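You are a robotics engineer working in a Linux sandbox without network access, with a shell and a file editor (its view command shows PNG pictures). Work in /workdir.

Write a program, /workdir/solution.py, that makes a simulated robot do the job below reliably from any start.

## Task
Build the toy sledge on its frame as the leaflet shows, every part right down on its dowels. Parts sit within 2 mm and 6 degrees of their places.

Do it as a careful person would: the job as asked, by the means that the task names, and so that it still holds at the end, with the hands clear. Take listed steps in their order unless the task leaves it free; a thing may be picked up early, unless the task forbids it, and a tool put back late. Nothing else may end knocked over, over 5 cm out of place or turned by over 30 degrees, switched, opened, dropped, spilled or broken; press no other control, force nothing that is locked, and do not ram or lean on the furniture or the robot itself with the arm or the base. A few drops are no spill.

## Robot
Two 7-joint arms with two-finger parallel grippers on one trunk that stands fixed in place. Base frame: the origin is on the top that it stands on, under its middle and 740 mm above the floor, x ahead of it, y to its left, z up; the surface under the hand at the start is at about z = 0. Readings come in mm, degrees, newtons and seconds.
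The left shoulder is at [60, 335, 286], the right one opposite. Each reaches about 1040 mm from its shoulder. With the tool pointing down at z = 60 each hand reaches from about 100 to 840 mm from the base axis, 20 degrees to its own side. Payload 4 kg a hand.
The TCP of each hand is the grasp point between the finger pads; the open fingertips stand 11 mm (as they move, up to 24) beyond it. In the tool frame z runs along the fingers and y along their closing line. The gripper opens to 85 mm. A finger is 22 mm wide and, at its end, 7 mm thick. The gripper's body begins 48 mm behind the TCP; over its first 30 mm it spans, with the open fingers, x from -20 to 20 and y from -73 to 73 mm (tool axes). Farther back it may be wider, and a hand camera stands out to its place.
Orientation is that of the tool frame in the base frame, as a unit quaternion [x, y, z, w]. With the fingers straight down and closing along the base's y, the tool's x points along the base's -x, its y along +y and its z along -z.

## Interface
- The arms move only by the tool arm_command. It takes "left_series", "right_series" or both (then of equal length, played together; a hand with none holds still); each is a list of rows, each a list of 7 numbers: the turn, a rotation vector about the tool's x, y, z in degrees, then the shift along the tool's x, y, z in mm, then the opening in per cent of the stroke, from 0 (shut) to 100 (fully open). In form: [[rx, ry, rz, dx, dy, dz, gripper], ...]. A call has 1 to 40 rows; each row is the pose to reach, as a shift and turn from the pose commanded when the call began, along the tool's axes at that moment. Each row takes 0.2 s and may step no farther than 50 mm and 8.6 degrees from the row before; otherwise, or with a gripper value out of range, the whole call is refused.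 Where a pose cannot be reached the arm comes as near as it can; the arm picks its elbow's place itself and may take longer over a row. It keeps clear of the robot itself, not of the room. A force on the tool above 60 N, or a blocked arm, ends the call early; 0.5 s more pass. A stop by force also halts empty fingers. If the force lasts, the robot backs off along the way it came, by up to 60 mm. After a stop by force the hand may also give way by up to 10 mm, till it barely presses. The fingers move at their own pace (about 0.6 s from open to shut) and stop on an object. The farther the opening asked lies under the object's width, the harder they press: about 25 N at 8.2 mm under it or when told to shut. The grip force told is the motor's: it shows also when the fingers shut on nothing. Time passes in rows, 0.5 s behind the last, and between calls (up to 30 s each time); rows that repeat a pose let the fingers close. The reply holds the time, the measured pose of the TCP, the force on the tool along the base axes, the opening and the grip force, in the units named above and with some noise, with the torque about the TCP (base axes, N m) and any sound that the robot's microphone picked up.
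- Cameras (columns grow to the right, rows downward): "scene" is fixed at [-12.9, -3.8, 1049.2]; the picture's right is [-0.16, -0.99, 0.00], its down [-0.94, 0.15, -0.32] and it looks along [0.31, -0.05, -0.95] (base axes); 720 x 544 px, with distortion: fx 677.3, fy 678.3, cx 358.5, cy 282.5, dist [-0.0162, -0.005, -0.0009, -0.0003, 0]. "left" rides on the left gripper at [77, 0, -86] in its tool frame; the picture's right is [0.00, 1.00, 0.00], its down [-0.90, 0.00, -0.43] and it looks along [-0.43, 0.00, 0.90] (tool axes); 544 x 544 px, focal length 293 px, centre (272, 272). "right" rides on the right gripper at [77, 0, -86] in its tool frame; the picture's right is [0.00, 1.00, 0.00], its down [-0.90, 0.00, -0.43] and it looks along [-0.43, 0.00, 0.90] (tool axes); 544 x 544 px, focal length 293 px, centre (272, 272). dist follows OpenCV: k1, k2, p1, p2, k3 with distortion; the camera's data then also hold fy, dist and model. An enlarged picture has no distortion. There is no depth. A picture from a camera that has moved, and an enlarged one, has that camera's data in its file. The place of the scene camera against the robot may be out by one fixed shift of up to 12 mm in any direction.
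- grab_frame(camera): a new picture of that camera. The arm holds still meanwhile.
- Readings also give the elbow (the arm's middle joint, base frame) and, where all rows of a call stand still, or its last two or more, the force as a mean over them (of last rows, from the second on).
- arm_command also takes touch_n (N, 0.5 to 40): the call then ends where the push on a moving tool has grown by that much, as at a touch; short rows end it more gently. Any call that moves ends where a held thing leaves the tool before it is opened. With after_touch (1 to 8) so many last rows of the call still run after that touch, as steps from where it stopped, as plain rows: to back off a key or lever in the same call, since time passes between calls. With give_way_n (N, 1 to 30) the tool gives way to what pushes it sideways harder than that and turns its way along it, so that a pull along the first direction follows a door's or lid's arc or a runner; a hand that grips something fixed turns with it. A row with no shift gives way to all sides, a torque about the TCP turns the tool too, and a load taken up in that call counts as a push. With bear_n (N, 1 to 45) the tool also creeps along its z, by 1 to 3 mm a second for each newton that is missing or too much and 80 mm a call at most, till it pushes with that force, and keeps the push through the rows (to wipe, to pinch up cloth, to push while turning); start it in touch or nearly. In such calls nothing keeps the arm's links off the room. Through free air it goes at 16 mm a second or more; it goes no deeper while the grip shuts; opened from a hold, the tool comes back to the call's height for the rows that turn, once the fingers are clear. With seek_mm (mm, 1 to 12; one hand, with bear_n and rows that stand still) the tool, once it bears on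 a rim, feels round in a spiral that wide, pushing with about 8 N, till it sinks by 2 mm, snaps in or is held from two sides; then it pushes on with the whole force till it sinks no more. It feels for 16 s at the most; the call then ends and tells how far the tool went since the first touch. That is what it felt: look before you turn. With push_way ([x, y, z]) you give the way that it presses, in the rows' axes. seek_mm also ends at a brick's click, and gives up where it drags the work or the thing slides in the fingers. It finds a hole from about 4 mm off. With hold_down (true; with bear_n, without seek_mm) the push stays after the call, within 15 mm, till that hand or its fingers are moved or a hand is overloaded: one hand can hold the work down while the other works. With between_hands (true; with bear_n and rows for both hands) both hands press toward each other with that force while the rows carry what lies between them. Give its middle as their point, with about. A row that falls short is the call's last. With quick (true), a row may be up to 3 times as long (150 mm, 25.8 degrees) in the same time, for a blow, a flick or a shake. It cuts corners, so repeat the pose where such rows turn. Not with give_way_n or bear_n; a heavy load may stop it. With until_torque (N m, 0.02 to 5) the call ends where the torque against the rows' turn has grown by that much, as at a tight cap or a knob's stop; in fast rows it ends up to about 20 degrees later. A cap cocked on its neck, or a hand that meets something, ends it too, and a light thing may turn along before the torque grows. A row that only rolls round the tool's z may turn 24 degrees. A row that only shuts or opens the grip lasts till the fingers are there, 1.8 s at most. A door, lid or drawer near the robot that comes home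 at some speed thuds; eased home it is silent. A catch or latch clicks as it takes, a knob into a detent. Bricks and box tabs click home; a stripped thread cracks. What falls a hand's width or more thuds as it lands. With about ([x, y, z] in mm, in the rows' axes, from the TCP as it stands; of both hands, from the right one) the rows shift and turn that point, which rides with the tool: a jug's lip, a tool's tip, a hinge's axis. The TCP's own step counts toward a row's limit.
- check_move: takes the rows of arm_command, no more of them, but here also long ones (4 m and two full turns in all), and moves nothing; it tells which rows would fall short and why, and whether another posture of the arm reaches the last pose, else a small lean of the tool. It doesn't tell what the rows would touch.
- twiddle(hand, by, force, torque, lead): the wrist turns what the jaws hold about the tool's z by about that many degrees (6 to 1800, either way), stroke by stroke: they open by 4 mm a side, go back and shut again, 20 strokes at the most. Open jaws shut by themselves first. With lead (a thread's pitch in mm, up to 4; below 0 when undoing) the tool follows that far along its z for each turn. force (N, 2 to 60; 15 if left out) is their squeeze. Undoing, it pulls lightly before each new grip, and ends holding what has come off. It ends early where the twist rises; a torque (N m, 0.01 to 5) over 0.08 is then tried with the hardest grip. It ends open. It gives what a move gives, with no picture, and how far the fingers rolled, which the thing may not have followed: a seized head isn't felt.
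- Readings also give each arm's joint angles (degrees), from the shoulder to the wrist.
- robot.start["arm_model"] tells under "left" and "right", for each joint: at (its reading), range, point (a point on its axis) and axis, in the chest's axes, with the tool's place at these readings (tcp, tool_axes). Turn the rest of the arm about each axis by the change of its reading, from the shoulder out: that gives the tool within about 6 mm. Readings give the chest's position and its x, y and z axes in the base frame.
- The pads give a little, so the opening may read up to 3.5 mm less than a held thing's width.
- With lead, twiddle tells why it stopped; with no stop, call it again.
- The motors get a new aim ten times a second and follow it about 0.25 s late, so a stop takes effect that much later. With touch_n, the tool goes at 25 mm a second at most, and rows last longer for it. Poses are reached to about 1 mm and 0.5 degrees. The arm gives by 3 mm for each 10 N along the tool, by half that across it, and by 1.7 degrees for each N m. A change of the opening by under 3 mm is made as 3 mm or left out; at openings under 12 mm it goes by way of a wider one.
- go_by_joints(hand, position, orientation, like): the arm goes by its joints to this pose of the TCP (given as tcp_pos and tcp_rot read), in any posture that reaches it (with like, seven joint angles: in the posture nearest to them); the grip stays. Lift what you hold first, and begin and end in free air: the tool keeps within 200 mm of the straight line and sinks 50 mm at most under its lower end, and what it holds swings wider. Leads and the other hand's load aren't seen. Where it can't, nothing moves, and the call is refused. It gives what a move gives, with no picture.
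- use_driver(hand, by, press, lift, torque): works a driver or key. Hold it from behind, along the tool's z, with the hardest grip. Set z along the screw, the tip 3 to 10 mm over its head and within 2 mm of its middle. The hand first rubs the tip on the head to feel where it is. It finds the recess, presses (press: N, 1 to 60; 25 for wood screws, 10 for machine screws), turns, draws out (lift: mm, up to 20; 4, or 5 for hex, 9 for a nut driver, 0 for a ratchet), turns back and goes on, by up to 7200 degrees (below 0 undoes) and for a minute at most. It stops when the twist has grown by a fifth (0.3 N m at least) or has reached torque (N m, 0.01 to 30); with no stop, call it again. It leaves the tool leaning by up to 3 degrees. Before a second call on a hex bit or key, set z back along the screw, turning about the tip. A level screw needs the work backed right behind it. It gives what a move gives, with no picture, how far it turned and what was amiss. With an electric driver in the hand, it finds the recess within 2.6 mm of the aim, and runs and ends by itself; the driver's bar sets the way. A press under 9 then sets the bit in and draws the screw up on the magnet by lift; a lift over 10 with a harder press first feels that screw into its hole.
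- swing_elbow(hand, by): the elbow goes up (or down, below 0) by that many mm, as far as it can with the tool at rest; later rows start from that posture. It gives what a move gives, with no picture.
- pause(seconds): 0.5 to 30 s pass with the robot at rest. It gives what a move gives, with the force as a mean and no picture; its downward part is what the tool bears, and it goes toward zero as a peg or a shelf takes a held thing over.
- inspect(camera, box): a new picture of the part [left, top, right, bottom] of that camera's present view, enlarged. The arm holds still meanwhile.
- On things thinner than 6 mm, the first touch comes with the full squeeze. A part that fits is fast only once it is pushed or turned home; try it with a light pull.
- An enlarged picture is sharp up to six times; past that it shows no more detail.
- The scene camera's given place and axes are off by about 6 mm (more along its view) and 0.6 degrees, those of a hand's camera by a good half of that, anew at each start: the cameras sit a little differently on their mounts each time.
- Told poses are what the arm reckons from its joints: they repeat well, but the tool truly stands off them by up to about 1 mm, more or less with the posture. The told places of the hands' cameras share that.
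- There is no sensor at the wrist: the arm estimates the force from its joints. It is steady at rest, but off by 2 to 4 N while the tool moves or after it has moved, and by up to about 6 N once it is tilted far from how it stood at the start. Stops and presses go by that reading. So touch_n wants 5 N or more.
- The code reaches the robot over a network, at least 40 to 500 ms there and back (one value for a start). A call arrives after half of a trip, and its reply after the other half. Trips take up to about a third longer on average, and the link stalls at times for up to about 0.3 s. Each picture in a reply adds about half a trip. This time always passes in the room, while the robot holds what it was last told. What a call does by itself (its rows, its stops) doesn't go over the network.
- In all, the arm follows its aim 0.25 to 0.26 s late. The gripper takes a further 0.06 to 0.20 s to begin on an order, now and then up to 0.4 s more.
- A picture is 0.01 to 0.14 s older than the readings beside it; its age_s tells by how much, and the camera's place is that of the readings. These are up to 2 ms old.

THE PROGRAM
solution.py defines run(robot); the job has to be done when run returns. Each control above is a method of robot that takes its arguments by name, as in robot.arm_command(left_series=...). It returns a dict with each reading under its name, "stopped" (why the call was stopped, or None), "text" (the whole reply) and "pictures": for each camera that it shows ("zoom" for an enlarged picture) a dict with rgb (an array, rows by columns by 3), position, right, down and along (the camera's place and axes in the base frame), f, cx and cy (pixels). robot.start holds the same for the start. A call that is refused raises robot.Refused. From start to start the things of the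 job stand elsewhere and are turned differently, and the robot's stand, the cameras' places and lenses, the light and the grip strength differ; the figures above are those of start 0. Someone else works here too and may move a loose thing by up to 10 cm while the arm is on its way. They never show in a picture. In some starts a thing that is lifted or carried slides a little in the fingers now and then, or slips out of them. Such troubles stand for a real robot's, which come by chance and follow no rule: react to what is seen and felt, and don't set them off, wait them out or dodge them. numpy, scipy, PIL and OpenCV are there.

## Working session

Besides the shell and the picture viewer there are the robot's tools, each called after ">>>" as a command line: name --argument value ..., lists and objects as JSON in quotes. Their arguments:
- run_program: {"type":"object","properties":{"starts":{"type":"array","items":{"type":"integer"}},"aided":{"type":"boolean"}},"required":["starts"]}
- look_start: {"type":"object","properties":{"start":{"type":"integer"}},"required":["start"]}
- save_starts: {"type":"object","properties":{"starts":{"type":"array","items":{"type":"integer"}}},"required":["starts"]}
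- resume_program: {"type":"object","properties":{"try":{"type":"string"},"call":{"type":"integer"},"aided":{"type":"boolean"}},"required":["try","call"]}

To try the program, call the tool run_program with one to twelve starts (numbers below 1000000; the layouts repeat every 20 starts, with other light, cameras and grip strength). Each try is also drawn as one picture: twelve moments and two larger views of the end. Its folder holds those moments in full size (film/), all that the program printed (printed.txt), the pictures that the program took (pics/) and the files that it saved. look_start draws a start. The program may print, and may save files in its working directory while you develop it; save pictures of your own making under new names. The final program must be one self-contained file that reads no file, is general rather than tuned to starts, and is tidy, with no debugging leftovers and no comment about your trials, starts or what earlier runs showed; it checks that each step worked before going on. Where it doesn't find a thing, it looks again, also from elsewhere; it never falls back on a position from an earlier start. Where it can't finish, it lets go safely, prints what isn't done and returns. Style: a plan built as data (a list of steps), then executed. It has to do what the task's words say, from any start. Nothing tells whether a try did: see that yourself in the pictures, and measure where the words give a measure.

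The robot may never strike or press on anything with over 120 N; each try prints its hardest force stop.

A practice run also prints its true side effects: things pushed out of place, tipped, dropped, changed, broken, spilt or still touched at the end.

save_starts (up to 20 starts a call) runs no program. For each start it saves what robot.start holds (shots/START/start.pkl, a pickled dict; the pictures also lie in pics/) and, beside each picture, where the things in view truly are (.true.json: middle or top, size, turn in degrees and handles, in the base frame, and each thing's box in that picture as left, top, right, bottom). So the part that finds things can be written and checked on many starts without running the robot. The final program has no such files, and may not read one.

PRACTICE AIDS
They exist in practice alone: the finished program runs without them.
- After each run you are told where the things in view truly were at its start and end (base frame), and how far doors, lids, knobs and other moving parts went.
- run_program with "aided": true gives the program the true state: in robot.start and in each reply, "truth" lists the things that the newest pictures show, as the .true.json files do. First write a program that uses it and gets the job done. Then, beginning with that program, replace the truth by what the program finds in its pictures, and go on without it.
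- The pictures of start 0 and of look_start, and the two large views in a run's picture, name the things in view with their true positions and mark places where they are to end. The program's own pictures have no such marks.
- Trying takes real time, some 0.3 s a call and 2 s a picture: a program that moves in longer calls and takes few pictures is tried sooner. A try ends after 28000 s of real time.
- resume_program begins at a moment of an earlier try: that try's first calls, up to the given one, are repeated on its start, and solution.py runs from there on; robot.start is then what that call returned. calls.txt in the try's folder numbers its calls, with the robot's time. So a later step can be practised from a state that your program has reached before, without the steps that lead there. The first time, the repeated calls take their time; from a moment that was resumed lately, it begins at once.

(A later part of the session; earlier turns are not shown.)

```bash
cd /workdir; cat src/h_arm.py
```

```text
# ----------------------------------------------------------------------------------------------
# Moving an arm, and looking through its camera
# ----------------------------------------------------------------------------------------------

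class Setback(Exception):
    """Something did not go as planned; the step may be tried again."""


def camera_of(picture):
    axes = np.c_[picture["right"], picture["down"], picture["along"]]
    return pose_of(picture["position"], Rotation.from_matrix(axes).as_matrix())


def between(start, end, stride=40.0, spin=7.8):
    """Evenly spaced poses on the straight way from start to end, the end included."""
    distance, angle = gap_between(start, end)
    count = max(1, int(np.ceil(max(distance / stride, angle / spin))))
    step = step_between(start, end)
    return [nudged(start, step * k / count) for k in range(1, count + 1)]


def drawn_back(tool, rise):
    """The tool's pose so much higher, and drawn back a little along the fingers."""
    way = Z - 0.6 * tool[:3, 2]
    return shifted(tool, way * rise / way[2])


class Arm:
    PICTURE = 544
    TRANSIT_LEVELS = (90.0, 130.0, 185.0, 290.0)  # of the lowest point of the hand and its load
    TRANSIT_MARGINS = (18.0, 9.0)
    DETOURS = np.random.default_rng(1).normal(size=(40, 7)) * np.outer(np.linspace(10, 40, 40), (1, 0.6, 0.3, 1, 1, 1, 1))

    def __init__(self, robot, name, world):
        self.robot, self.name, self.world, self.other = robot, name, world, None
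        self.kinematics = Kinematics(robot.start["arm_model"][name], np.array(robot.start["chest position"]))
        self.side = np.sign(self.kinematics.base[1])
        self.offset = np.zeros(3)  # from the told places to the true ones
        self.read(robot.start)
        self.aim = self.pose  # the commanded pose
        self.asked = STROKE  # the commanded opening
        self.load = None  # (part, its pose in the tool's axes)
        self.width = 0.0  # of the load between the fingers
        picture = robot.start["pictures"][name]
        self.lens = picture["f"], np.array([picture["cx"], picture["cy"]])
        self.mounts = [inverse(self.pose) @ camera_of(picture)]  # the told camera in the tool's axes
        self.correction = np.eye(4)  # the true camera in the told one's axes
        self.calibrated = self.parked = False

    def read(self, reply):
        rotation = Rotation.from_quat(reply[self.name + "_tcp_rot"]).as_matrix()
        self.pose = pose_of(reply[self.name + "_tcp_pos"] + self.offset, rotation)
        self.joints = np.array(reply[self.name + "_joint angles"], float)
        self.opening = reply[self.name + "_gripper_width"]
        self.force = np.array(reply[self.name + "_ft_force"], float)

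    def holds(self):
        return -4.0 < self.opening - self.width < 2.0

    # Looking

    @property
    def mount(self):
        steps = [step_between(self.mounts[0], mount) for mount in self.mounts]
        return nudged(self.mounts[0], np.median(steps, axis=0))

    def calibrate(self, correction, offset):
        self.correction, self.offset, self.calibrated = correction, offset, True
        self.pose, self.aim = shifted(self.pose, offset), shifted(self.aim, offset)

    def view_of(self, picture, opening=None):
        told = shifted(camera_of(picture), self.offset)
        hand = hand_shape(round(self.opening if opening is None else opening))
        return View(picture, told @ self.correction, hand.at(told @ inverse(self.mount))[:-1])

    def look(self, points=None, margin=12.0):
        """A picture, enlarged to show the points and so many mm round them."""
        if points is None:
            picture = self.robot.grab_frame(camera=self.name)["pictures"][self.name]
        else:
            focal, middle = self.lens
            local = carry(inverse(self.pose @ self.mount @ self.correction), points)
            depth = np.maximum(local[:, 2:], 30)
            pixels = np.clip(local[:, :2] / depth * focal + middle, 0, self.PICTURE)
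            half = np.clip(np.ptp(pixels, axis=0).max() / 2 + margin * focal / np.median(depth), 48, self.PICTURE / 2)
            centre = np.clip((pixels.min(0) + pixels.max(0)) / 2, half, self.PICTURE - half)
            frame = [int(value) for value in np.r_[centre - half, centre + half]]
            picture = self.robot.inspect(camera=self.name, box=frame)["pictures"]["zoom"]
        told = shifted(camera_of(picture), self.offset)
        self.mounts.append(inverse(self.pose) @ told)
        self.pose = told @ inverse(self.mount)
        return self.view_of(picture)

    def viewpoint(self, target, distance, axes, offset=10.0):
        """The tool pose with these axes that sees the target so many degrees clear of the middle
        of the picture, on the side away from the fingers."""
        mount = self.mount
        ray = axes @ mount[:3, :3] @ turn(X, offset) @ Z
        return pose_of(np.asarray(target) - distance * ray - axes @ mount[:3, 3], axes)

    def viewpoints(self, target, distance, slant, blockers, unlike=()):
        """Tool poses that see the target at about this slant, the handiest first. Those come last
        that would see it from the same side as one of some earlier views."""
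        poses = [self.viewpoint(target, distance, pointing_down(yaw, 15 - slant + more)) for yaw in range(0, 360, 30) for more in (0, 18)]
        eyes = np.array([(pose @ self.mount)[:3, 3] for pose in poses])
        costs = self.kinematics.effort(self.joints, self.postures(poses)) + np.tile([0, 0.8], 12)
        for k, eye in enumerate(eyes):
            costs[k] += sum(max(0, 40 - angle_between(eye - target, view.eye - target)) / 6 for view in unlike)
            costs[k] += 9 * any(solid.hides(carry(inverse(pose), eye), carry(inverse(pose), [target]))[0] for solid, pose in blockers)
        return [poses[k] for k in np.argsort(costs)[:np.isfinite(costs).sum()]]

    # Room

    def capsules(self):
        """The arm and its hand as (start, end, radius)."""
        (tool,), (points,), _ = self.kinematics.forward(self.joints)
        chain = [self.kinematics.base, points[1], points[3], points[5]]
        hand = (carry(tool, (20, 0, -140)), carry(tool, (10, 0, -40)), 90.0)
        return [(a, b, LINK_RADIUS) for a, b in zip(chain, chain[1:])] + [(points[5], hand[0], LINK_RADIUS), hand]

    def surroundings(self, without=(), level=0.0):
        base = self.kinematics.base
        column = [(base, base + (0, 0, 200), 44.0), (base + (0, 0, 260), base + (0, 0, 300), 60.0)]
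        held = [self.load[0]] if self.load else []
        return Surroundings(self.world, column + self.other.capsules(), [*without, *held], level)

    def shapes(self, opening=None, load=None):
        """The hand and its load in the tool's axes."""
        shapes = [hand_shape(round(self.opening if opening is None else opening))]
        load = load or self.load
        if load:
            corners = load[0].kind.shape.corners
            shapes.append(Shape([Solid(carry(load[1], box(*zip(corners.min(0), corners.max(0))).points))], spacing=4))
        return shapes

    def posture_is_good(self, joints, share=1.0):
        """Whether each posture is within range, away from a straight wrist, and clear of the room."""
        joints = np.atleast_2d(joints)
        points = self.kinematics.forward(joints)[1]
        links = [points[:, 3] + along * (points[:, end] - points[:, 3]) for end, along in ((5, 0), (5, 0.5), (5, 1), (1, 0.4))]
        capsules = self.other.capsules()
        clear = np.min([self.world.from_fixtures(link, capsules) for link in links], axis=0) > LINK_RADIUS + 12 * share
        return clear & self.kinematics.within_range(joints, share) & (joints[:, 5] > 14 * share) & (points[:, 3, 2] > 400)

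    def postures(self, targets):
        """A good posture for each target, or NaN where there is none."""
        targets = np.array(targets).reshape(-1, 4, 4)
        found = np.full((len(targets), 7), np.nan)
        for swivel in (0.0, 25.0, -25.0):
            left = np.flatnonzero(np.isnan(found[:, 0]))
            if len(left):
                joints, reached = self.kinematics.solve(targets[left], swivel)
                good = reached & self.posture_is_good(joints)
                found[left[good]] = joints[good]
        return found

    def rehearse(self, poses, joints):
        """The posture in which rows through the poses would end, or None if they would not do."""
        track = [np.atleast_2d(joints)]
        for pose in poses:
            joints, reached = self.kinematics.follow(pose[None], track[-1])
            if not reached[0]:
                return None
            track.append(joints)
        good = self.posture_is_good(np.vstack(track), 0.4)
        return track[-1][0] if good[-1] and good[good.argmax():].all() and good.argmax() < 4 else None

    # Moving

    def command(self, poses, opening=None, **options):
        """Runs rows through the poses; returns why they were stopped, if they were."""
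        self.parked = False
        self.asked = self.asked if opening is None else float(np.clip(opening, 0, STROKE))
        poses = list(poses)
        while poses:
            rows = []
            for pose in poses[:40]:
                local = inverse(self.aim) @ pose
                spin = Rotation.from_matrix(local[:3, :3]).as_rotvec(degrees=True)
                if rows and (np.linalg.norm(spin) > 175 or np.linalg.norm(spin - rows[-1][:3]) > 8.55):
                    break
                rows.append([*spin.tolist(), *local[:3, 3].tolist(), self.asked / STROKE * 100])
            reply = self.robot.arm_command(**{self.name + "_series": rows}, **options)
            self.read(reply)
            if reply["stopped"]:
                ends = [self.aim] + poses[:len(rows)]
                track = [pose for a, b in zip(ends, ends[1:]) for pose in between(a, b, 0.25, 0.25)]
                self.aim = min(track, key=lambda pose: np.linalg.norm(pose - self.pose))
                return reply["stopped"]
            self.aim, poses = poses[len(rows) - 1], poses[len(rows):]
        return None

    def glide(self, poses, opening=None):
        """Runs rows through free air."""
        target = poses[-1]
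        stopped = self.command(poses, opening)
        if not stopped and gap_between(target, self.pose)[0] > 2.0:
            stopped = self.command([target] * 2)
        if not stopped and 2.0 < gap_between(target, self.pose)[0] < 15 and np.linalg.norm(self.force) < 8:
            self.aim = self.pose
            stopped = self.command(between(self.aim, target))
        distance, angle = gap_between(target, self.pose)
        if stopped or distance > 4.0 or angle > 3.0:
            self.aim = self.pose
            raise Setback(f"the {self.name} arm did not get where it was sent ({stopped or 'it fell short'})")
        self.aim = nudged(self.aim, 0.2 * step_between(self.aim, self.pose))

    def move(self, target, opening=None, stride=30.0):
        """A short straight move."""
        self.glide(between(self.aim, target, stride), opening)

    def by_joints(self, target, joints):
        self.parked = False
        try:
            reply = self.robot.go_by_joints(hand=self.name, position=(target[:3, 3] - self.offset).tolist(), like=joints.tolist(),
                                            orientation=Rotation.from_matrix(target[:3, :3]).as_quat().tolist())
        except self.robot.Refused as refusal:
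            raise Setback(f"the {self.name} arm could not change its posture") from refusal
        self.read(reply)
        self.aim = self.pose
        if reply["stopped"]:
            raise Setback(f"the {self.name} arm was stopped on its way ({reply['stopped']})")

    def is_clear(self, poses, around, shapes, margin):
        """Whether the way through the poses is clear; toward its ends it may be as tight as they are."""
        poses = [poses[0]] + [pose for a, b in zip(poses, poses[1:]) for pose in between(a, b, margin + 6)]
        gone = np.cumsum([0] + [np.dot(gap_between(a, b), (1, 2)) for a, b in zip(poses, poses[1:])])
        first, last = (0.7 * min(around.room(pose, shapes)) - 0.5 for pose in (poses[0], poses[-1]))
        needs = np.minimum(first + 0.25 * np.maximum(0, gone - 50), last + 0.25 * np.maximum(0, gone[-1] - gone - 50))
        order = np.argsort(np.minimum(gone, gone[-1] - gone))
        return all(min(around.room(poses[k], shapes)) >= min(needs[k], margin) for k in order)

    def way_between(self, first, last):
        """The tool's poses, a row apart, as the joints go evenly from one (pose, posture) to the other."""
        shares = np.linspace(0, 1, 61)
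        dense = self.kinematics.forward(first[1] + shares[:, None] * (last[1] - first[1]))[0]
        misses = step_between(dense[0], first[0]), step_between(dense[-1], last[0])
        dense = [nudged(pose, (1 - share) * misses[0] + share * misses[1]) for pose, share in zip(dense, shares)]
        effort = np.cumsum([0] + [max(np.divide(gap_between(a, b), (44, 7.6))) for a, b in zip(dense, dense[1:])])
        marks = np.interp(np.linspace(0, effort[-1], int(effort[-1]) + 2)[1:], effort, np.arange(len(dense)))
        lower = np.minimum(marks.astype(int), len(dense) - 2)
        return [nudged(dense[k], (mark - k) * step_between(dense[k], dense[k + 1])) for k, mark in zip(lower, marks)]

    def routes(self, target, shapes):
        """Lists of (pose, posture) that lead from above the hand to above the target, the plain ones first."""
        def above(pose):
            lowest = min(carry(pose, shape.corners)[:, 2].min() for shape in shapes)
            return [drawn_back(pose, rise) for rise in np.unique(np.maximum(0, np.array(self.TRANSIT_LEVELS) - lowest))]

        starts = [(pose, self.rehearse(between(self.aim, pose), self.joints)) for pose in above(self.aim)]
        starts = [stop for stop in starts if stop[1] is not None]
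        ends = [stop for stop in zip(above(target), self.postures(above(target))) if not np.isnan(stop[1][0])]
        pairs = sorted(itertools.product(starts, ends), key=lambda pair: pair[0][0][2, 3] + pair[1][0][2, 3])
        yield from pairs
        for detour, (first, last) in zip(self.DETOURS, itertools.cycle(pairs[len(pairs) // 2:])):
            posture = (first[1] + last[1]) / 2 + detour
            if self.posture_is_good(posture)[0]:
                yield first, (self.kinematics.forward(posture)[0][0], posture), last

    def travel(self, target, opening=None, then=()):
        """Goes to the target clear of everything, in a posture that allows the poses to follow."""
        shapes = self.shapes(max(self.opening, opening or 0))
        around = self.surroundings()
        onward = [pose for a, b in zip([target, *then], then) for pose in between(a, b)]
        direct = between(self.aim, target)
        if (gap_between(self.aim, target)[0] < 130 and self.rehearse(direct + onward, self.joints) is not None
                and self.is_clear([self.aim] + direct, around, shapes, self.TRANSIT_MARGINS[0])):
            return self.glide(direct, opening)
        for margin in self.TRANSIT_MARGINS:
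            for stops in self.routes(target, shapes):
                up, down = between(self.aim, stops[0][0], 30), between(stops[-1][0], target, 30)
                rows = up + [pose for leg in zip(stops, stops[1:]) for pose in self.way_between(*leg)] + down
                if not self.is_clear([self.aim] + rows, around, shapes, margin):
                    continue
                posture = self.rehearse(rows + onward, self.joints)
                if posture is not None and abs(posture[2]) < 65:
                    return self.glide(rows, opening)
                if self.rehearse(down + onward, stops[-1][1]) is not None:
                    self.glide(up, opening)
                    for stop in stops[1:]:
                        self.by_joints(*stop)
                    return self.glide(down)
        raise Setback(f"the {self.name} arm found no clear way")

    def visit(self, targets, opening=None):
        """Travels to the first of the targets that it can; returns whether there was one."""
        around, shapes = self.surroundings(), self.shapes(opening)
        for target, joints in zip(targets, self.postures(targets)):
            if not np.isnan(joints[0]) and min(around.room(target, shapes)) > 10:
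                with contextlib.suppress(Setback):
                    self.travel(target, opening)
                    return True
        return False

    def resting_place(self):
        """A place on the arm's own side, as far out as the walls allow."""
        places = self.kinematics.base + np.array([(300, y * self.side, 270) for y in range(110, -200, -30)])
        return places[np.argmax(self.world.from_fixtures(places, []) > 150)]

    def park(self):
        """Takes the hand out of the other one's way."""
        if not self.parked:
            yaws = heading(-self.pose[:3, 0]), 180, 90 * self.side
            if not self.visit([pose_of(self.resting_place() + (x, 0, 0), pointing_down(yaw)) for x in (0, -40) for yaw in yaws]):
                raise Setback(f"the {self.name} arm found no place to wait")
            self.parked = True

    @contextlib.contextmanager
    def imagined_parked(self):
        joints = self.joints
        if not self.parked:
            self.joints = self.kinematics.solve([pose_of(self.resting_place(), pointing_down(180))])[0][0]
        try:
            yield
        finally:
            self.joints = joints
```

```bash
cd /workdir; cat src/i_grasp.py src/j_look.py
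```

```text
# ----------------------------------------------------------------------------------------------
# Choosing how to take a part and where to bring it
# ----------------------------------------------------------------------------------------------

PITCHES = (0, 15, 30, 40, 50, 60, -15, -30, -40)
APPROACH = 50.0  # the hand waits so far back from a part before it takes it
HOVER = 6.0  # a part waits so far above the tips of its dowels
LIFT = 12.0  # a part goes so far straight up from the ground
LEAST_ROOM = 1.2


@dataclass(eq=False)
class Way:
    """How an arm takes a part and where it lets go of it."""
    arm: Arm
    hold: Hold
    grip: np.ndarray  # the part in the tool's axes
    grasp: np.ndarray  # the tool as it takes the part
    cost: float
    opening: float = STROKE  # as it comes
    goal: np.ndarray = None  # the part as it is let go
    release: float = STROKE  # the opening then
    final: bool = True  # whether the goal is its place on the sledge

    @property
    def ready(self):
        return self.grasp @ pose_of((0, 0, -APPROACH))


def closing_lines(part, hold):
    """(direction, cost, turn) of the lines along which the fingers could close on the part as it
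    lies. Where a line is askew, the part makes that turn as the pads come down on it."""
    if hold.axis is None and part.pose[2, 2] > 0.98:
        return [(turn(Z, yaw) @ X, 0.0, np.eye(3)) for yaw in range(0, 360, 15)]
    square = unit(np.cross(part.pose[:3, 2] + 1e-6 * X, Z)) if hold.axis is None else part.pose[:3, :3] @ hold.axis
    if abs(square[2]) > 0.6:
        return []
    lines = [unit(square * (1, 1, share)) for share in ((1, 0.5, 0) if abs(square[2]) > 0.08 else (1,))]
    if hold.rolls:
        lines = [turn(Z, yaw) @ square + rise * Z for yaw in (0, 15, -15, 30, -30) for rise in (0, 0.17, -0.17)]
    return [(sign * unit(line), angle_between(square, line) / 4, swing(square, line)) for line in lines for sign in (1, -1)]


def grasps(arm, part, hold):
    """The ways to hold the part that keep the fingertips off the ground, nothing else checked."""
    tip = finger_reach(hold.width)
    fingers = hand_shape(round(hold.width + 7)).solids
    tips = np.vstack([solid.points for solid in fingers[0:2] + fingers[3:5]])
    for (line, extra, settling), pitch, point in itertools.product(closing_lines(part, hold), PITCHES, hold.points):
        down = unit(line[2] * line - Z)
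        axes = np.c_[np.cross(line, down), line, down] @ turn(Y, pitch)
        held = carry(part.pose, point)
        settled = pose_of(held, settling) @ shifted(part.pose, -held)
        for depth in hold.depths:
            for aside in (0, 2.5, 4.5, 6.5):
                tool = pose_of(held - axes @ (-aside * np.sign(pitch), 0, tip - depth), axes)
                if arm.world.above_ground(carry(tool, tips)).min() > 1.7:
                    cost = extra + abs(pitch - hold.pitch) / 15 + abs(point[0]) / 6 + (hold.depths[0] - depth) / 2 + aside / 9
                    yield Way(arm, hold, inverse(tool) @ settled, tool, cost)
                    break


def opening_for(around, poses, width, margins):
    """The widest opening that has room at the poses, and what its tightness costs; else None."""
    for margin in margins:
        things, ground = np.min([around.room(pose, [hand_shape(round(width + margin))]) for pose in poses], axis=0)
        if things > (3.0 if margin > margins[-1] else LEAST_ROOM) and ground > 0.8:
            return width + margin, (margins[0] - margin) / 6 + max(0, 7 - things) / 3
    return None


def can_withdraw(arm, around, poses, shapes):
    """Whether the hand can stand at the poses, and from the last be drawn back into the open."""
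    back = drawn_back(poses[-1], 60)
    return np.isfinite(arm.postures([*poses, back])).all() and min(around.room(back, shapes)) > 12


def takings(arm, part, holds):
    """The ways in which the arm can take the part, with their postures, the cheapest first."""
    ways = [way for hold in holds for way in grasps(arm, part, hold)]
    if not ways:
        return
    postures = arm.postures([way.grasp for way in ways])
    costs = np.array([way.cost for way in ways]) + arm.kinematics.effort(arm.joints, postures)
    around = arm.surroundings()
    for k in np.argsort(costs)[:np.isfinite(costs).sum()]:
        way = ways[k]
        poses = [way.grasp @ pose_of((0, 0, -back)) for back in np.linspace(0, APPROACH, 4)]
        room = opening_for(around, poses, way.hold.width, (18, 12, 7))
        if room and can_withdraw(arm, around, [shifted(way.grasp, LIFT * Z), way.ready], arm.shapes(room[0])):
            way.opening, way.cost = room[0], costs[k] + room[1]
            yield way, postures[k]


def deliver(way, part, posture, goals, rise, final):
    """The way completed with the best of the (pose, cost) goals that the arm can serve, or None."""
    arm = way.arm
    tools = np.array([goal for goal, _ in goals]) @ inverse(way.grip)
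    leans = np.degrees(np.arccos(np.clip(-tools[:, 2, 2], -1, 1)))
    postures = np.full((len(tools), 7), np.nan)
    postures[leans < 105] = arm.postures(tools[leans < 105])
    camera_below = np.maximum(0, -tools[:, 2, 0])
    costs = np.array([cost for _, cost in goals]) + arm.kinematics.effort(posture, postures) + np.maximum(0, leans - 30) / 15 + 4 * camera_below
    around, best = arm.surroundings([part]), None
    for k in np.argsort(costs)[:np.isfinite(costs).sum()]:
        if best and way.cost + costs[k] > best.cost:
            break
        above = shifted(tools[k], rise * Z)
        room = opening_for(around, [tools[k], above], way.hold.width, (12, 7))
        if room and (not best or way.cost + costs[k] + room[1] < best.cost) and can_withdraw(arm, around, [above], arm.shapes(room[0])):
            best = replace(way, cost=way.cost + costs[k] + room[1], goal=goals[k][0], release=room[0], final=final)
    return best


def best_way(arm, part, holds, goals, rise, final):
    best, served = None, 0
    for way, posture in itertools.islice(takings(arm, part, holds), 100 if goals else 0):
        if served == 5 or best and way.cost > best.cost:
            break
        way = deliver(way, part, posture, goals, rise, final)
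        served += way is not None
        if way and (not best or way.cost < best.cost):
            best = way
    return best


def sledge_goals(world, kind, place):
    """The poses in which a part of the kind fills the place."""
    turns = kind.likenesses or yawed(np.eye(3), 0, 360, 15)
    return [(world.frame @ place @ pose_of(rotation=rotation), 0.0) for rotation in turns]


def staging_goals(arm, part):
    """Poses on free spots of the board in which the part would be easier to take than it is now."""
    world, kind = arm.world, part.kind
    spots = carry(world.board, grid((-380, 381), (-140, 141), 20))
    others = np.vstack([carry(pose, shape.cloud) for shape, pose in world.things([part])])
    free = cKDTree(others[:, :2]).query(spots[:, :2])[0] - kind.shape.radius
    costs = np.maximum(0, 60 - free) / 15 + np.linalg.norm(spots[:, :2] - (380, 200 * arm.side), axis=1) / 80
    costs[(free < 12) | (world.past_board(spots) > -kind.shape.radius - 5)] = np.inf
    now = part.pose[:3, :3]
    upright = max((now @ likeness for likeness in kind.likenesses or [np.eye(3)]), key=lambda rotation: rotation[2, 2])
    righting = Rotation.from_matrix(swing(upright[:, 2], Z)).as_rotvec()
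    goals = []
    for _ in range(3):
        k = costs.argmin()
        for share in kind.rightings * int(np.isfinite(costs[k])):
            for rotation in yawed(Rotation.from_rotvec(share * righting).as_matrix() @ now, 0, 360, 30):
                middle = spots[k] + Z * resting_height(kind.shape, rotation)
                # A part that stays lying is best taken next with its top toward the arm's far side.
                awkward = 0.0 if share else 2 - 2 * rotation[:, 2] @ unit((middle - arm.kinematics.base) * (1, 1, 0))
                goals.append((pose_of(middle - rotation @ kind.shape.centre, rotation), costs[k] + 14 * (1 - share) + awkward))
        costs[np.linalg.norm(spots - spots[k], axis=1) < 70] = np.inf
    return goals


def choose_way(arms, parts, place, rise):
    """The cheapest (part, way) that brings one of the parts to the place, or nearer to that; else None."""
    options = []
    for final, far, extra in ((True, False, 0), (False, False, 7), (True, True, 3), (False, True, 10)):
        for part in parts:
            arm = sorted(arms, key=lambda arm: -arm.side * part.pose[1, 3])[far]
            kind = part.kind
            with arm.other.imagined_parked():
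                if final:
                    way = best_way(arm, part, kind.holds[:1], sledge_goals(arm.world, kind, place), rise, True)
                else:
                    way = best_way(arm, part, kind.holds, staging_goals(arm, part), LIFT, False)
            if way:
                options.append((way.cost + extra, part, way))
        options.sort(key=lambda option: option[0])
        if options and options[0][0] < 11:
            break
    return options[0][1:] if options else None


# ----------------------------------------------------------------------------------------------
# Keeping track of where things are
# ----------------------------------------------------------------------------------------------

class Lookout:
    """Finds the frame and the parts with the hands' cameras."""

    CALIBRATION_VIEWS = ((0, 0), (90, 35), (180, -10), (270, 30))  # the hand's yaw and pitch
    TABLE = np.array([320.0, 0.0]), np.array([340.0, 620.0])  # middle and half size of what is searched

    def __init__(self, robot, world, arms, kit):
        self.robot, self.world, self.arms, self.kit = robot, world, arms, kit

    def arms_for(self, point):
        return sorted(self.arms, key=lambda arm: -arm.side * point[1])

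    def view_from_afar(self, target, distance, radius, unlike=(), without=()):
        """A picture of what is within the radius of the target, by whichever arm can take one; else None."""
        for arm in self.arms_for(target):
            with arm.other.imagined_parked():
                viewpoints = arm.viewpoints(target, distance, 20, self.world.blockers(without), unlike)
            if viewpoints:
                arm.other.park()
                if arm.visit(viewpoints[:6]):
                    return arm.look(None if radius is None else target + ring(radius, 0), 0)
        return None

    # The frame

    def locate_frame(self):
        views = [arm.view_of(self.robot.start["pictures"][arm.name]) for arm in self.arms]
        frame = find_frame(views)
        for x, y in itertools.product((380, 280), (0, 150, -150)):
            if frame is None:
                view = self.view_from_afar(np.array([x, y, 0.0]), 430, None)
                views += [view] * (view is not None)
                frame = find_frame(views[-2:])
        if frame is None:
            raise Setback("the frame was not found")
        self.world.move_frame(frame)
        self.world.board = frame @ inverse(FRAME_ON_BOARD)
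        self.world.leaflet = find_leaflet(views, self.world.board)

    def calibrate(self, arm):
        """Finds how the arm's camera sits on its mount, from views of the frame from all sides."""
        world, cameras, sightings = self.world, [], []
        arm.other.park()
        for yaw, pitch in self.CALIBRATION_VIEWS:
            if arm.visit([arm.viewpoint(world.frame[:3, 3], distance, pointing_down(arm.side * (yaw - less), pitch))
                          for distance in (200, 240) for less in (0, 20)]):
                view = arm.look(carry(world.frame, FRAME.corners), 16)
                fit = measure(FRAME, world.frame, [view], doubt((1, 1, 2), 5), RUNNERS.at(world.frame))
                if fit.quality > 0.7:
                    cameras.append(view.camera)
                    sightings.append(fit.pose)
        if len(sightings) < 3:
            raise Setback(f"the {arm.name} camera did not see the frame well")
        correction, frame, disagreement = calibration(cameras, sightings)
        if disagreement > 1.5:
            raise Setback(f"the {arm.name} camera's views of the frame disagree")
        if not arm.other.calibrated:
            world.move_frame(pose_of((*frame[:2, 3], BEAM_TOP), turn(Z, heading(frame[:3, 0]))))
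            world.board = world.frame @ inverse(FRAME_ON_BOARD)
        arm.calibrate(correction, world.frame[:3, 3] - frame[:3, 3])

    # Loose parts

    def missing(self):
        return self.kit - Counter(part.kind for part in self.world.parts)

    def forget(self, parts):
        self.world.parts = [part for part in self.world.parts if part not in parts]

    def map_table(self):
        """Takes a wide view of either half of the board, and notes the fixtures and the parts in them."""
        world, views = self.world, []
        for arm in self.arms:
            arm.other.park()
            target = world.board[:3, 3] + (30, 280 * arm.side, 0)
            if arm.visit([arm.viewpoint(target - (0, arm.side * less, 0), 410, pointing_down(180)) for less in (0, 50, 100)]):
                views.append(arm.look())
        fit = measure(BOARD, world.board, views, doubt((0.05, 0.05, 0.7), (2, 2, 0.2)), world.blockers())
        if fit.quality > 0.5:
            world.board = pose_of((*fit.pose[:2, 3], BOARD_TOP), turn(Z, heading(fit.pose[:3, 0])))
        leaflet = find_leaflet(views, world.board)
        world.leaflet = world.leaflet if leaflet is None else leaflet
        world.clutter = find_cloths(views, world)
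        self.survey(views=views)

    def stations(self, hint):
        """(target, distance, radius) of views that cover the table, those nearest the hint first."""
        if hint is not None:
            yield from [(hint * (1, 1, 0), 300, 150)] * 2
        kin = [part.middle for part in self.world.loose if part.kind in self.missing()]
        start = hint if hint is not None else np.mean(kin or [self.world.board[:3, 3]], axis=0) * (0.6, 1, 1)
        targets = grid((150, 551), (-450, 451), 200) + (0, 50, 0)
        for target in sorted(targets, key=lambda target: np.linalg.norm(target - start)) * 2:
            yield target, 335, 150

    def survey(self, hint=None, views=(), kinds=None):
        """Looks about till no part of the kinds is missing."""
        views, refuted, stations = list(views), [], self.stations(hint)
        spots = self.world.spots(*self.TABLE, 2.0)
        if len(self.world.clutter):
            spots = spots[cKDTree(self.world.clutter[:, :2]).query(spots[:, :2], distance_upper_bound=12)[0] > 12]
        for count in itertools.count():
            for kind in sorted(self.missing(), key=lambda kind: -kind.least):
                while views and kind in self.missing():
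                    score, pose = likeliest(kind, spots, views[-4:], self.world.blockers() + refuted)
                    if score < (kind.least if count >= 2 else kind.sure):
                        break
                    part = Part(kind, pose)
                    self.world.parts.append(part)
                    if score < kind.sure and not self.examine(part):
                        self.forget([part])
                        refuted += kind.shape.at(pose)
            if not any(kinds is None or kind in kinds for kind in self.missing()):
                return
            station = next(stations, None)
            if station is None:
                raise Setback("not found: " + ", ".join(kind.name for kind in self.missing()))
            view = self.view_from_afar(*station, unlike=views)
            views += [view] * (view is not None)

    def examine(self, part):
        """Takes a closer look from two sides; returns whether the part is there."""
        views = []
        for _ in range(2):
            view = self.view_from_afar(part.middle, 220, part.kind.shape.radius + 25, views, [part])
            views += [view] * (view is not None)
        return bool(views) and self.pinpoint(part, views)

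    def pinpoint(self, part, views):
        """Measures a loose part in close views; returns whether it is there."""
        kind, blockers = part.kind, self.world.blockers([part])
        score, found = likeliest(kind, self.world.spots(part.middle, 22, 1.2), views, blockers)
        if score < kind.least + 0.04:
            return False
        found = kind.nearest_likeness(found, part.pose)
        guesses = [found, part.pose] if np.less(gap_between(found, part.pose), (12, 30)).all() else [found]
        fits = [measure(kind.shape, guess, views, doubt(kind.leans, 2.5, guess[:3, :3], guess[:3, :3] @ kind.shape.centre), blockers)
                for guess in guesses]
        fit = max(fits, key=lambda fit: fit.merit)
        level = self.world.settled(kind, fit.pose)
        pivot = level[:3, :3] @ kind.shape.centre
        resting = measure(kind.shape, level, views, doubt((0.2, 0.2, 1.5), (1, 1, 0.5), pivot=pivot), blockers)
        part.pose = (resting if resting.merit > 0.9 * fit.merit else fit).pose
        return True
```

```bash
cd /workdir; cat src/k_job.py harness.py lg.sh t16.py
```

```text
# ----------------------------------------------------------------------------------------------
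# Building
# ----------------------------------------------------------------------------------------------

@dataclass(eq=False)
class Fitting:
    """A part's place on the sledge, in the frame's axes, and how deep the dowels enter it there."""
    kind: Kind
    position: tuple
    depth: float
    yaw: float = 0.0

    @property
    def place(self):
        return pose_of(self.position, turn(Z, self.yaw))

    @property
    def rise(self):
        return self.depth + HOVER


class Builder:
    TOUCH, PUSH = 8.0, 14.0  # N
    ATTEMPTS = 7

    def __init__(self, robot, kit):
        self.world = World()
        self.arms = [Arm(robot, name, self.world) for name in ("right", "left")]
        self.arms[0].other, self.arms[1].other = self.arms[::-1]
        self.lookout = Lookout(robot, self.world, self.arms, kit)
        self.hint = None  # near where a lost part should be

    def get_bearings(self):
        self.lookout.locate_frame()
        for arm in self.arms[::-1]:
            self.lookout.calibrate(arm)
        self.lookout.map_table()

    def fit(self, fitting):
        """Builds one part in, by way of the board if it has to be turned or taken anew."""
        for _ in range(self.ATTEMPTS):
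            try:
                if self.filling(fitting) is None:
                    self.lookout.survey(self.hint, kinds=[fitting.kind])
                    part, way = self.approach(fitting)
                    self.take(part, way)
                    if not way.final:
                        self.set_down(part, way)
                        continue
                    self.build_in(part, way, fitting)
                return self.check(self.filling(fitting))
            except Setback as setback:
                print(f"{fitting.kind.name}: {setback}")
                self.recover()
        raise Setback(f"a {fitting.kind.name} could not be fitted")

    def filling(self, fitting):
        """The part that is built in at the fitting's place, if any."""
        return next((part for part in self.world.built if gap_between(part.place, fitting.place)[0] < 1), None)

    def lose(self, part, hint):
        self.lookout.forget([part])
        self.hint = hint

    def recover(self):
        for arm in self.arms:
            if arm.load and not arm.holds():
                self.lose(arm.load[0], arm.pose[:3, 3])
                arm.load = None
            if arm.load:
                raise Setback("still holding")
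            if not arm.parked:
                arm.command(between(arm.aim, drawn_back(arm.aim, 30)), max(arm.asked, arm.opening, 30), touch_n=self.TOUCH)

    # Taking

    def approach(self, fitting):
        """Brings a hand over a part of the right kind and measures that; returns (part, way)."""
        parts = [part for part in self.world.loose if part.kind is fitting.kind]
        for _ in range(4):
            choice = choose_way(self.arms, parts, fitting.place, fitting.rise)
            if choice is None:
                raise Setback("no hand can take it as it lies")
            part, way = choice
            arm, planned = way.arm, part.pose
            arm.other.park()
            views = []
            if arm.visit([way.ready @ pose_of((0, y, -back)) for back in (45, 20) for y in (55, -55)], way.opening):
                views.append(arm.look(part.corners, 22))
            arm.travel(way.ready, way.opening, [way.grasp])
            views.append(arm.look(part.corners, 22))
            if not self.lookout.pinpoint(part, views):
                self.lose(part, part.middle)
                raise Setback("it is no longer where it was")
            part.pose = part.kind.nearest_likeness(part.pose, planned)
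            distance, angle = gap_between(planned, part.pose)
            way = replace(way, grasp=part.pose @ inverse(planned) @ way.grasp)
            things, ground = arm.surroundings().room(way.grasp, arm.shapes(way.opening))
            if distance < 6 and angle < 4 and things > LEAST_ROOM and ground > 0.5:
                return part, way
        raise Setback("it does not look the same twice")

    def take(self, part, way):
        arm = way.arm
        arm.move(way.grasp @ pose_of((0, 0, -APPROACH + 15)), way.opening)
        arm.command(between(arm.aim, way.grasp, 5), touch_n=self.TOUCH)
        if gap_between(arm.pose, way.grasp)[0] > 3:
            self.lose(part, part.middle)
            arm.move(way.ready)
            raise Setback("the fingers met something on their way down")
        arm.command([arm.aim], 0)
        arm.load = part, inverse(arm.pose) @ way.grasp @ way.grip
        arm.width = way.hold.width
        if not arm.holds():
            arm.command([arm.aim], way.opening)
            arm.move(way.ready)
            raise Setback("the fingers did not close on it")
        arm.move(shifted(arm.aim, LIFT * Z), stride=8)

    def regauge(self, arm, views):
        """Measures how the part now sits in the fingers."""
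        part, grip = arm.load
        guess, axes = arm.pose @ grip, arm.pose[:3, :3]
        pivot = carry(arm.pose, (0, 0, finger_reach(arm.opening) - 4)) - guess[:3, 3]
        firm, slid = (measure(part.kind.shape, guess, views, doubt(degrees, mm, axes, pivot))
                      for degrees, mm in (((0.6, 1.5, 0.6), (1.0, 0.5, 0.6)), ((1.5, 8, 1.5), (4, 0.7, 3))))
        fit = slid if slid.merit > 1.15 * firm.merit else firm
        if fit.quality < 0.3:
            raise Setback("it is not to be seen in the fingers")
        part.pose = fit.pose
        arm.load = part, inverse(arm.pose) @ fit.pose

    def regauge_frame(self, views, held):
        world = self.world
        blockers = RUNNERS.at(world.frame) + held.kind.shape.at(held.pose)
        fit = measure(world.sledge([held]), world.frame, views, doubt((0.15, 0.15, 1.0), (1.5, 1.5, 0.5)), blockers)
        if fit.quality < 0.45:
            raise Setback("the frame is not where it was")
        world.move_frame(fit.pose)

    # Putting down

    def release(self, way):
        """Takes the push off, opens the fingers and draws the hand back."""
        arm = way.arm
        arm.command([shifted(arm.aim, (arm.pose[2, 3] + 0.2 - arm.aim[2, 3]) * Z)])
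        arm.command([arm.aim], way.release)
        arm.load = None
        arm.move(arm.aim @ pose_of((0, 0, -APPROACH)), stride=12)

    def set_down(self, part, way):
        arm = way.arm
        tool = way.goal @ inverse(arm.load[1])
        arm.travel(shifted(tool, (LIFT + 8) * Z), then=[tool])
        self.regauge(arm, [arm.look(carry(arm.pose @ arm.load[1], part.kind.shape.corners))])
        tool = part.kind.nearest_likeness(way.goal, part.pose) @ inverse(arm.load[1])
        arm.move(shifted(tool, 8 * Z))
        arm.command(between(arm.aim, shifted(tool, -3 * Z), 1.5), touch_n=self.TOUCH - 2)
        part.pose = arm.pose @ arm.load[1]
        self.release(way)

    def line_up(self, part, way, fitting):
        """Brings the part over its dowels; returns the tool's pose with the part right down."""
        arm, world = way.arm, self.world

        def seat():
            return part.kind.nearest_likeness(world.frame @ fitting.place, arm.pose @ arm.load[1]) @ inverse(arm.load[1])

        for _ in range(4):
            part.pose = arm.pose @ arm.load[1]
            views = [arm.look(np.vstack([part.corners, carry(world.frame, FRAME.corners)]), 8)]
            self.regauge(arm, views)
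            self.regauge_frame(views, part)
            hover = shifted(seat(), fitting.rise * Z)
            distance, angle = gap_between(arm.pose, hover)
            arm.move(hover, stride=8)
            if distance < 2.5 and angle < 1.5:
                break
        return seat()

    def press(self, arm):
        """Pushes down till nothing gives any more."""
        give = self.PUSH * (0.15 + 0.15 * arm.pose[2, 2] ** 2)
        for _ in range(6):
            level = arm.pose[2, 3]
            arm.command(between(arm.aim, shifted(arm.aim, (level - give - arm.aim[2, 3]) * Z), 2))
            if level - arm.pose[2, 3] < give / 2:
                return

    def push_home(self, arm, seat, fitting):
        """Lowers the part onto its dowels and presses it down; returns how far it then stands proud."""
        miss = (seat[:3, 3] - arm.pose[:3, 3]) * (0.4, 0.4, 0)
        arm.command(between(arm.aim, shifted(seat, miss - 2 * Z), 2), touch_n=self.TOUCH)
        if arm.pose[2, 3] - seat[2, 3] < fitting.depth - 3:
            self.press(arm)
        return arm.pose[2, 3] - seat[2, 3]

    def build_in(self, part, way, fitting):
        arm, world = way.arm, self.world
        seat = way.goal @ inverse(arm.load[1])
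        arm.travel(shifted(seat, (fitting.rise + 12) * Z), then=[seat])
        for _ in range(4):
            seat = self.line_up(part, way, fitting)
            if self.push_home(arm, seat, fitting) < 2:
                break
            arm.move(shifted(arm.pose, (seat[2, 3] + fitting.rise - arm.pose[2, 3]) * Z), stride=5)
        else:
            raise Setback("it does not go onto its dowels")
        part.pose = seat @ arm.load[1]
        part.place = inverse(world.frame) @ part.pose
        self.release(way)

    def check(self, part):
        """Makes sure that the part is right down."""
        arm = next(arm for arm in self.arms if not arm.parked)
        views = [arm.look(np.vstack([part.corners, carry(self.world.frame, FRAME.corners)]), 8)]
        self.regauge_frame(views, part)
        measure(part.kind.shape, part.pose, views, doubt((1, 2, 0.3), (0.3, 0.3, 3), part.pose[:3, :3]), self.world.blockers([part]))

    def withdraw(self):
        for arm in self.arms:
            arm.park()


# ----------------------------------------------------------------------------------------------
# The plan, in the leaflet's order
# ----------------------------------------------------------------------------------------------

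RAIL_LEVEL = BAR + POST_BODY + BAR / 2
SIDES = (DOWEL_Y, -DOWEL_Y)
FITTINGS = [
    Fitting(WHITE_SLAT, (0, 0, BAR / 2), 9),
    *(Fitting(RED_SLAT, (0, y, BAR / 2), 20) for y in SIDES),
    *(Fitting(POST, (x, y, BAR), 11) for x in (-DOWEL_X, DOWEL_X) for y in SIDES),
    *(Fitting(RAIL, (0, y, RAIL_LEVEL), 18) for y in SIDES),
    Fitting(BACK_REST, (-DOWEL_X, 0, RAIL_LEVEL + BAR), 9, yaw=90),
    *(Fitting(KNOB, (DOWEL_X, y, RAIL_LEVEL + BAR / 2 + KNOB_FLAT), 9) for y in SIDES),
]
PLAN = [
    ("find the frame and the parts", Builder.get_bearings, ()),
    *((f"fit a {fitting.kind.name} at {fitting.position[:2]}", Builder.fit, (fitting,)) for fitting in FITTINGS),
    ("take the hands clear", Builder.withdraw, ()),
]


def run(robot):
    builder = Builder(robot, Counter(fitting.kind for fitting in FITTINGS))
    for number, (_, action, arguments) in enumerate(PLAN):
        try:
            action(builder, *arguments)
        except Setback as setback:
            print(f"Stopped: {setback}. Not done: " + "; ".join(title for title, _, _ in PLAN[number:]))
            return
    print("The sledge is built.")


# ---- dev harness ----
import pickle, time, traceback, os
np.set_printoptions(precision=2, suppress=True, linewidth=250)
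_LOG = open('dev.txt', 'w'); _S = dict(t=0.0, n=0, calls=0, truth=None)
def _log(*a):
    print('%6.1f c%-3d' % (_S['t'], _S['calls']), *a, file=_LOG, flush=True)
def _d(step): return np.r_[np.degrees(step[:3]), step[3:]].round(2)
class _Robot:
    def __init__(s, r): s.r = r; s.start = r.start; s.Refused = r.Refused
    def __getattr__(s, name):
        def call(**kw):
            rep = getattr(s.r, name)(**kw); _S['calls'] += 1; _S['t'] = rep.get('t', _S['t'])
            if 'truth' in rep and rep['truth']: _S['truth'] = rep['truth']
            if name in ('arm_command', 'go_by_joints'):
                h = kw.get('hand') or ('left' if 'left_series' in kw else 'right')
                opts = {k: v for k, v in kw.items() if not k.endswith('series') and k not in ('position', 'orientation', 'like', 'hand', 'push_way')}
                _log('   ', name[:3], h[0], len(kw.get(h + '_series', ())), opts or '', np.array(rep[h + '_tcp_pos']), 'F', np.array(rep[h + '_ft_force']), 'M', np.array(rep[h + '_moment']), 'w', rep[h + '_gripper_width'], rep[h + '_grasp_force'], (rep['stopped'] or '')[:90],
                     ' '.join(l for l in rep['text'].split('\n') if l.strip() and not l.startswith(('left_', 'right_', 'chest', 't:', 'left joints', 'right joints', 'stopped in')))[:260])
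            return rep
        return call
_look = Arm.look
def look(self, *a, **k):
    v = _look(self, *a, **k); v.n = _S['n'] = _S['n'] + 1
    v.meta = dict(arm=self.name, tool=self.pose, opening=self.opening, truth=_S['truth'], call=_S['calls'], frame=self.world.frame, board=self.world.board, leaflet=self.world.leaflet,
                  parts=[(p.kind.name, p.pose, p.place) for p in self.world.parts], load=self.load and (self.world.parts.index(self.load[0]), self.load[1]), mount=self.mount, correction=self.correction, offset=self.offset)
    pickle.dump(dict(pic=dict(rgb=v.rgb, f=v.focal, cx=v.middle[0] + .5, cy=v.middle[1] + .5), camera=v.camera, hand_pose=v.hand[0][1], **v.meta), open('v%03d.pkl' % v.n, 'wb'))
    _log('  look', v.n, self.name[0], 'f=%.0f' % v.focal)
    return v
Arm.look = look
_measure = measure
def measure(shape, guess, views, covariance, blockers=()):
    f = _measure(shape, guess, views, covariance, blockers)
    _log('  measure r%.0f' % shape.radius, [getattr(v, 'n', 0) for v in views], 'q=%.2f seen=%.0f merit=%.0f' % (f.quality, f.seen, f.merit), _d(step_between(guess, f.pose)))
    return f
_likeliest = likeliest
def likeliest(kind, spots, views, blockers):
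    sc, p = _likeliest(kind, spots, views, blockers)
    _log('  likeliest', kind.name, [getattr(v, 'n', 0) for v in views], '%.2f' % sc, None if p is None else (carry(p, kind.shape.centre).round(1), round(angle_between(p[:3, 2], Z))))
    return sc, p
_choose = choose_way
def choose_way(*a, **k):
    c = _choose(*a, **k)
    if c:
        p, w = c; ds = lambda T: '%d/%d' % (heading(-T[:3, 0]), angle_between(T[:3, 2], -Z) * np.sign(T[2, 0]))
        _log(' way', p.kind.name, p.middle.round(1), w.arm.name, 'final' if w.final else 'relay', 'cost %.1f' % w.cost, ds(w.grasp), '>', ds(w.goal @ inverse(w.grip)), 'open', w.opening, w.release, 'grip', w.grip[:3, 3])
    return c
def _wrap(cls, name, show=False):
    f = getattr(cls, name)
    def g(self, *a, **k):
        _log(name.upper(), *[x.kind.name for x in a if hasattr(x, 'kind')][:1])
        try: r = f(self, *a, **k)
        except Setback as e: _log(name, 'SETBACK', e); raise
        if show: _log(name, '->', r)
        return r
    setattr(cls, name, g)
for _n in ('approach', 'take', 'set_down', 'line_up', 'release', 'recover', 'check'): _wrap(Builder, _n)
_wrap(Builder, 'push_home', True)
for _n in ('calibrate', 'map_table', 'examine'): _wrap(Lookout, _n)
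_cal = Arm.calibrate
def _calibrate(self, c, o): _log(' calibrated', self.name, _d(step_between(np.eye(4), c)), o); _cal(self, c, o)
Arm.calibrate = _calibrate
_run = run
_print = print
def print(*a, **k):
    if 'file' not in k: _log('PRINT', *a); a = [str(x)[:140] for x in a]
    _print(*a, **k)
def run(robot):
    t0 = time.time()
    try: _run(_Robot(robot))
    except Exception: traceback.print_exc(limit=-3); _log(traceback.format_exc())
    print('sim %.0f s, real %.0f s, %d pictures' % (_S['t'], time.time() - t0, _S['n']))
#!/bin/sh
# lg.sh run from to
sed 's/  */ /g; s/\[ /[/g; s/stopped in row \([0-9]*\) ([a-z]* hand): /STOP\1 /; s/the force on the tool changed by as much.*/touch/; s/array//; s/{.touch_n.: \([0-9]*\).0}/T\1/; s/ M \[[^]]*\]//' runs/$1/dev.txt | awk -v a=$2 -v b=$3 '$1>=a && $1<=b' | cut -c1-${4:-170}
import dev,sys; dev.into(globals())
run=sys.argv[1]; ims=[]
for n in map(int,sys.argv[2:]):
    v=logged(run,n); ims.append(overlay(v,2 if len(sys.argv)==3 else 1.3))
    if v.held: print(n,'held',v.held.pose[:3,3],'frame',v.world.frame[:3,3],heading(v.world.frame[:3,0]))
    print([(t['name'][:6],t['centre']) for t in v.d['truth'] if 'centre' in t and abs(t['centre'][1]-v.world.frame[1,3])<80 and t['centre'][0]<500])
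sheet(ims,'tmp/v.png',min(2,len(ims)))
```

```bash
cd /workdir; grep -n "LINE_UP\|push_home\|SETBACK" runs/010_start5/dev.txt | head -60; cat dev.py
```

```text
130: 190.3 c63  LINE_UP white slat
144: 198.8 c69  push_home -> 0.7469317977232635
169: 235.1 c82  LINE_UP red slat
183: 245.5 c88  push_home -> 0.006256092101637023
213: 307.1 c106 LINE_UP red slat
227: 318.1 c112 push_home -> -0.34724541480125026
254: 356.2 c127 LINE_UP post
268: 366.9 c133 push_home -> 1.4487078514249134
293: 397.9 c146 LINE_UP post
307: 409.4 c152 push_home -> 2.41011592750624
309: 410.9 c153 LINE_UP post
318: 418.9 c157 push_home -> 1.3962543625578405
343: 449.2 c170 LINE_UP post
357: 461.6 c176 push_home -> 0.8625970241344021
382: 490.9 c189 LINE_UP post
396: 504.4 c195 push_home -> 0.0322083805033202
421: 533.5 c208 LINE_UP side rail
435: 546.8 c214 push_home -> 0.1972479601206203
460: 572.0 c227 LINE_UP side rail
474: 586.2 c233 push_home -> 0.16196279908078282
509: 626.2 c251 LINE_UP back rest
522: 638.5 c256 push_home -> 9.797742791366119
524: 639.6 c257 LINE_UP back rest
538: 653.5 c263 push_home -> 2.490208102924953
540: 655.0 c264 LINE_UP back rest
558: 672.6 c271 push_home -> 9.669809769817306
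560: 673.7 c272 LINE_UP back rest
568: 680.7 c275 push_home -> 9.311415479166726
572: 681.8 c276 recover SETBACK still holding
import glob, pickle, sys, os
os.environ["OPENBLAS_NUM_THREADS"]=os.environ["OMP_NUM_THREADS"]="1"
import cv2; cv2.setNumThreads(1)
import numpy as np
np.set_printoptions(precision=2,suppress=True,linewidth=200)
def load(upto='z'):
    return ''.join(open(f).read() for f in sorted(glob.glob('/workdir/src/*.py')) if f.split('/')[-1][0]<=upto)
EXTRA='''
def told(p): return pose_of(p['position'], Rotation.from_matrix(np.c_[p['right'],p['down'],p['along']]).as_matrix())
def draw(view, items, blockers=(), up=1):
    im=np.ascontiguousarray(view.rgb[:,:,::-1]).copy()
    if up!=1: im=cv2.resize(im,None,fx=up,fy=up,interpolation=cv2.INTER_CUBIC)
    for shape,pose in items:
        m=EdgeMatches(shape,pose,view,blockers,1.0)
        if not m.count: continue
        r,w=m.residuals(pose,0.35)
        for p,rr,ww,o in zip(m.pixels,r,w,m.outline):
            ok=ww>0 and abs(rr)<max(0.35,1/m.scale)
            c=(0,255,0) if ok else ((255,0,255) if o else (255,160,0))
            cv2.circle(im,tuple(np.round(((p+0.5)*up-0.5)*16).astype(int)),12,c,-1,cv2.LINE_AA,4)
    return im
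def sheet(ims,path,cols=3,size=None):
    ims=[cv2.resize(i,(size,size)) if size else i for i in ims]
    ims=ims+[ims[0]*0]*(-len(ims)%cols)
    cv2.imwrite(path,np.vstack([np.hstack(ims[i:i+cols]) for i in range(0,len(ims),cols)]))
'''
def into(g,upto='z'):
    g.setdefault('__name__','__main__')
    exec(compile(load(upto)+EXTRA,'src','exec'),g)
EXTRA+='''
import pickle,time
def survey_log(s,run='007'):
    d=pickle.load(open(f'/workdir/runs/{run}_start{s}/log.pkl','rb')); return d['log'],d['truth']
def log_view(e,corr=np.eye(4)):
    v=View(e['pic'],e['told']@corr,hand_shape(round(e['opening'])).at(e['tool'])[:-1]); v.told,v.tool=e['told'],e['tool']; v.tag=e['tag']; v.arm=e['hand']; return v
'''
EXTRA+='''
KINDS={k.name:k for k in (WHITE_SLAT,RED_SLAT,RAIL,BACK_REST,POST,KNOB)}
def logged(run,n):
    d=pickle.load(open(f'/workdir/runs/{run}/v{n:03d}.pkl','rb'))
    v=View(d['pic'],d['camera'],hand_shape(round(d['opening'])).at(d['hand_pose'])[:-1]); v.d=d; v.tool=d['tool']; v.n=n
    w=World(); w.frame,w.board,w.leaflet=d['frame'],d['board'],d['leaflet']; w.parts=[Part(KINDS[k],p,pl) for k,p,pl in d['parts']]; v.world=w; v.held=None
    if d['load']: v.held=w.parts[d['load'][0]]; v.grip=d['load'][1]; v.held.pose=v.tool@v.grip
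    return v
def dstep(a,b):
    s=step_between(a,b); return np.r_[np.degrees(s[:3]),s[3:]].round(2)
def overlay(v,up=2):
    w=v.world; held=[v.held] if v.held else []
    a=draw(v,[(w.sledge(held),w.frame)],RUNNERS.at(w.frame)+[x for h in held for x in h.kind.shape.at(h.pose)],up)
    if v.held:
        v2=View(dict(rgb=a[:,:,::-1],f=v.focal*up,cx=(v.middle[0]+.5)*up,cy=(v.middle[1]+.5)*up),v.camera,v.hand)
        m=EdgeMatches(v.held.kind.shape,v.held.pose,v2,[],1.0)
        for p in m.pixels: cv2.circle(a,tuple(np.round(p*16).astype(int)),14,(0,255,255),-1,cv2.LINE_AA,4)
    return a
'''
```

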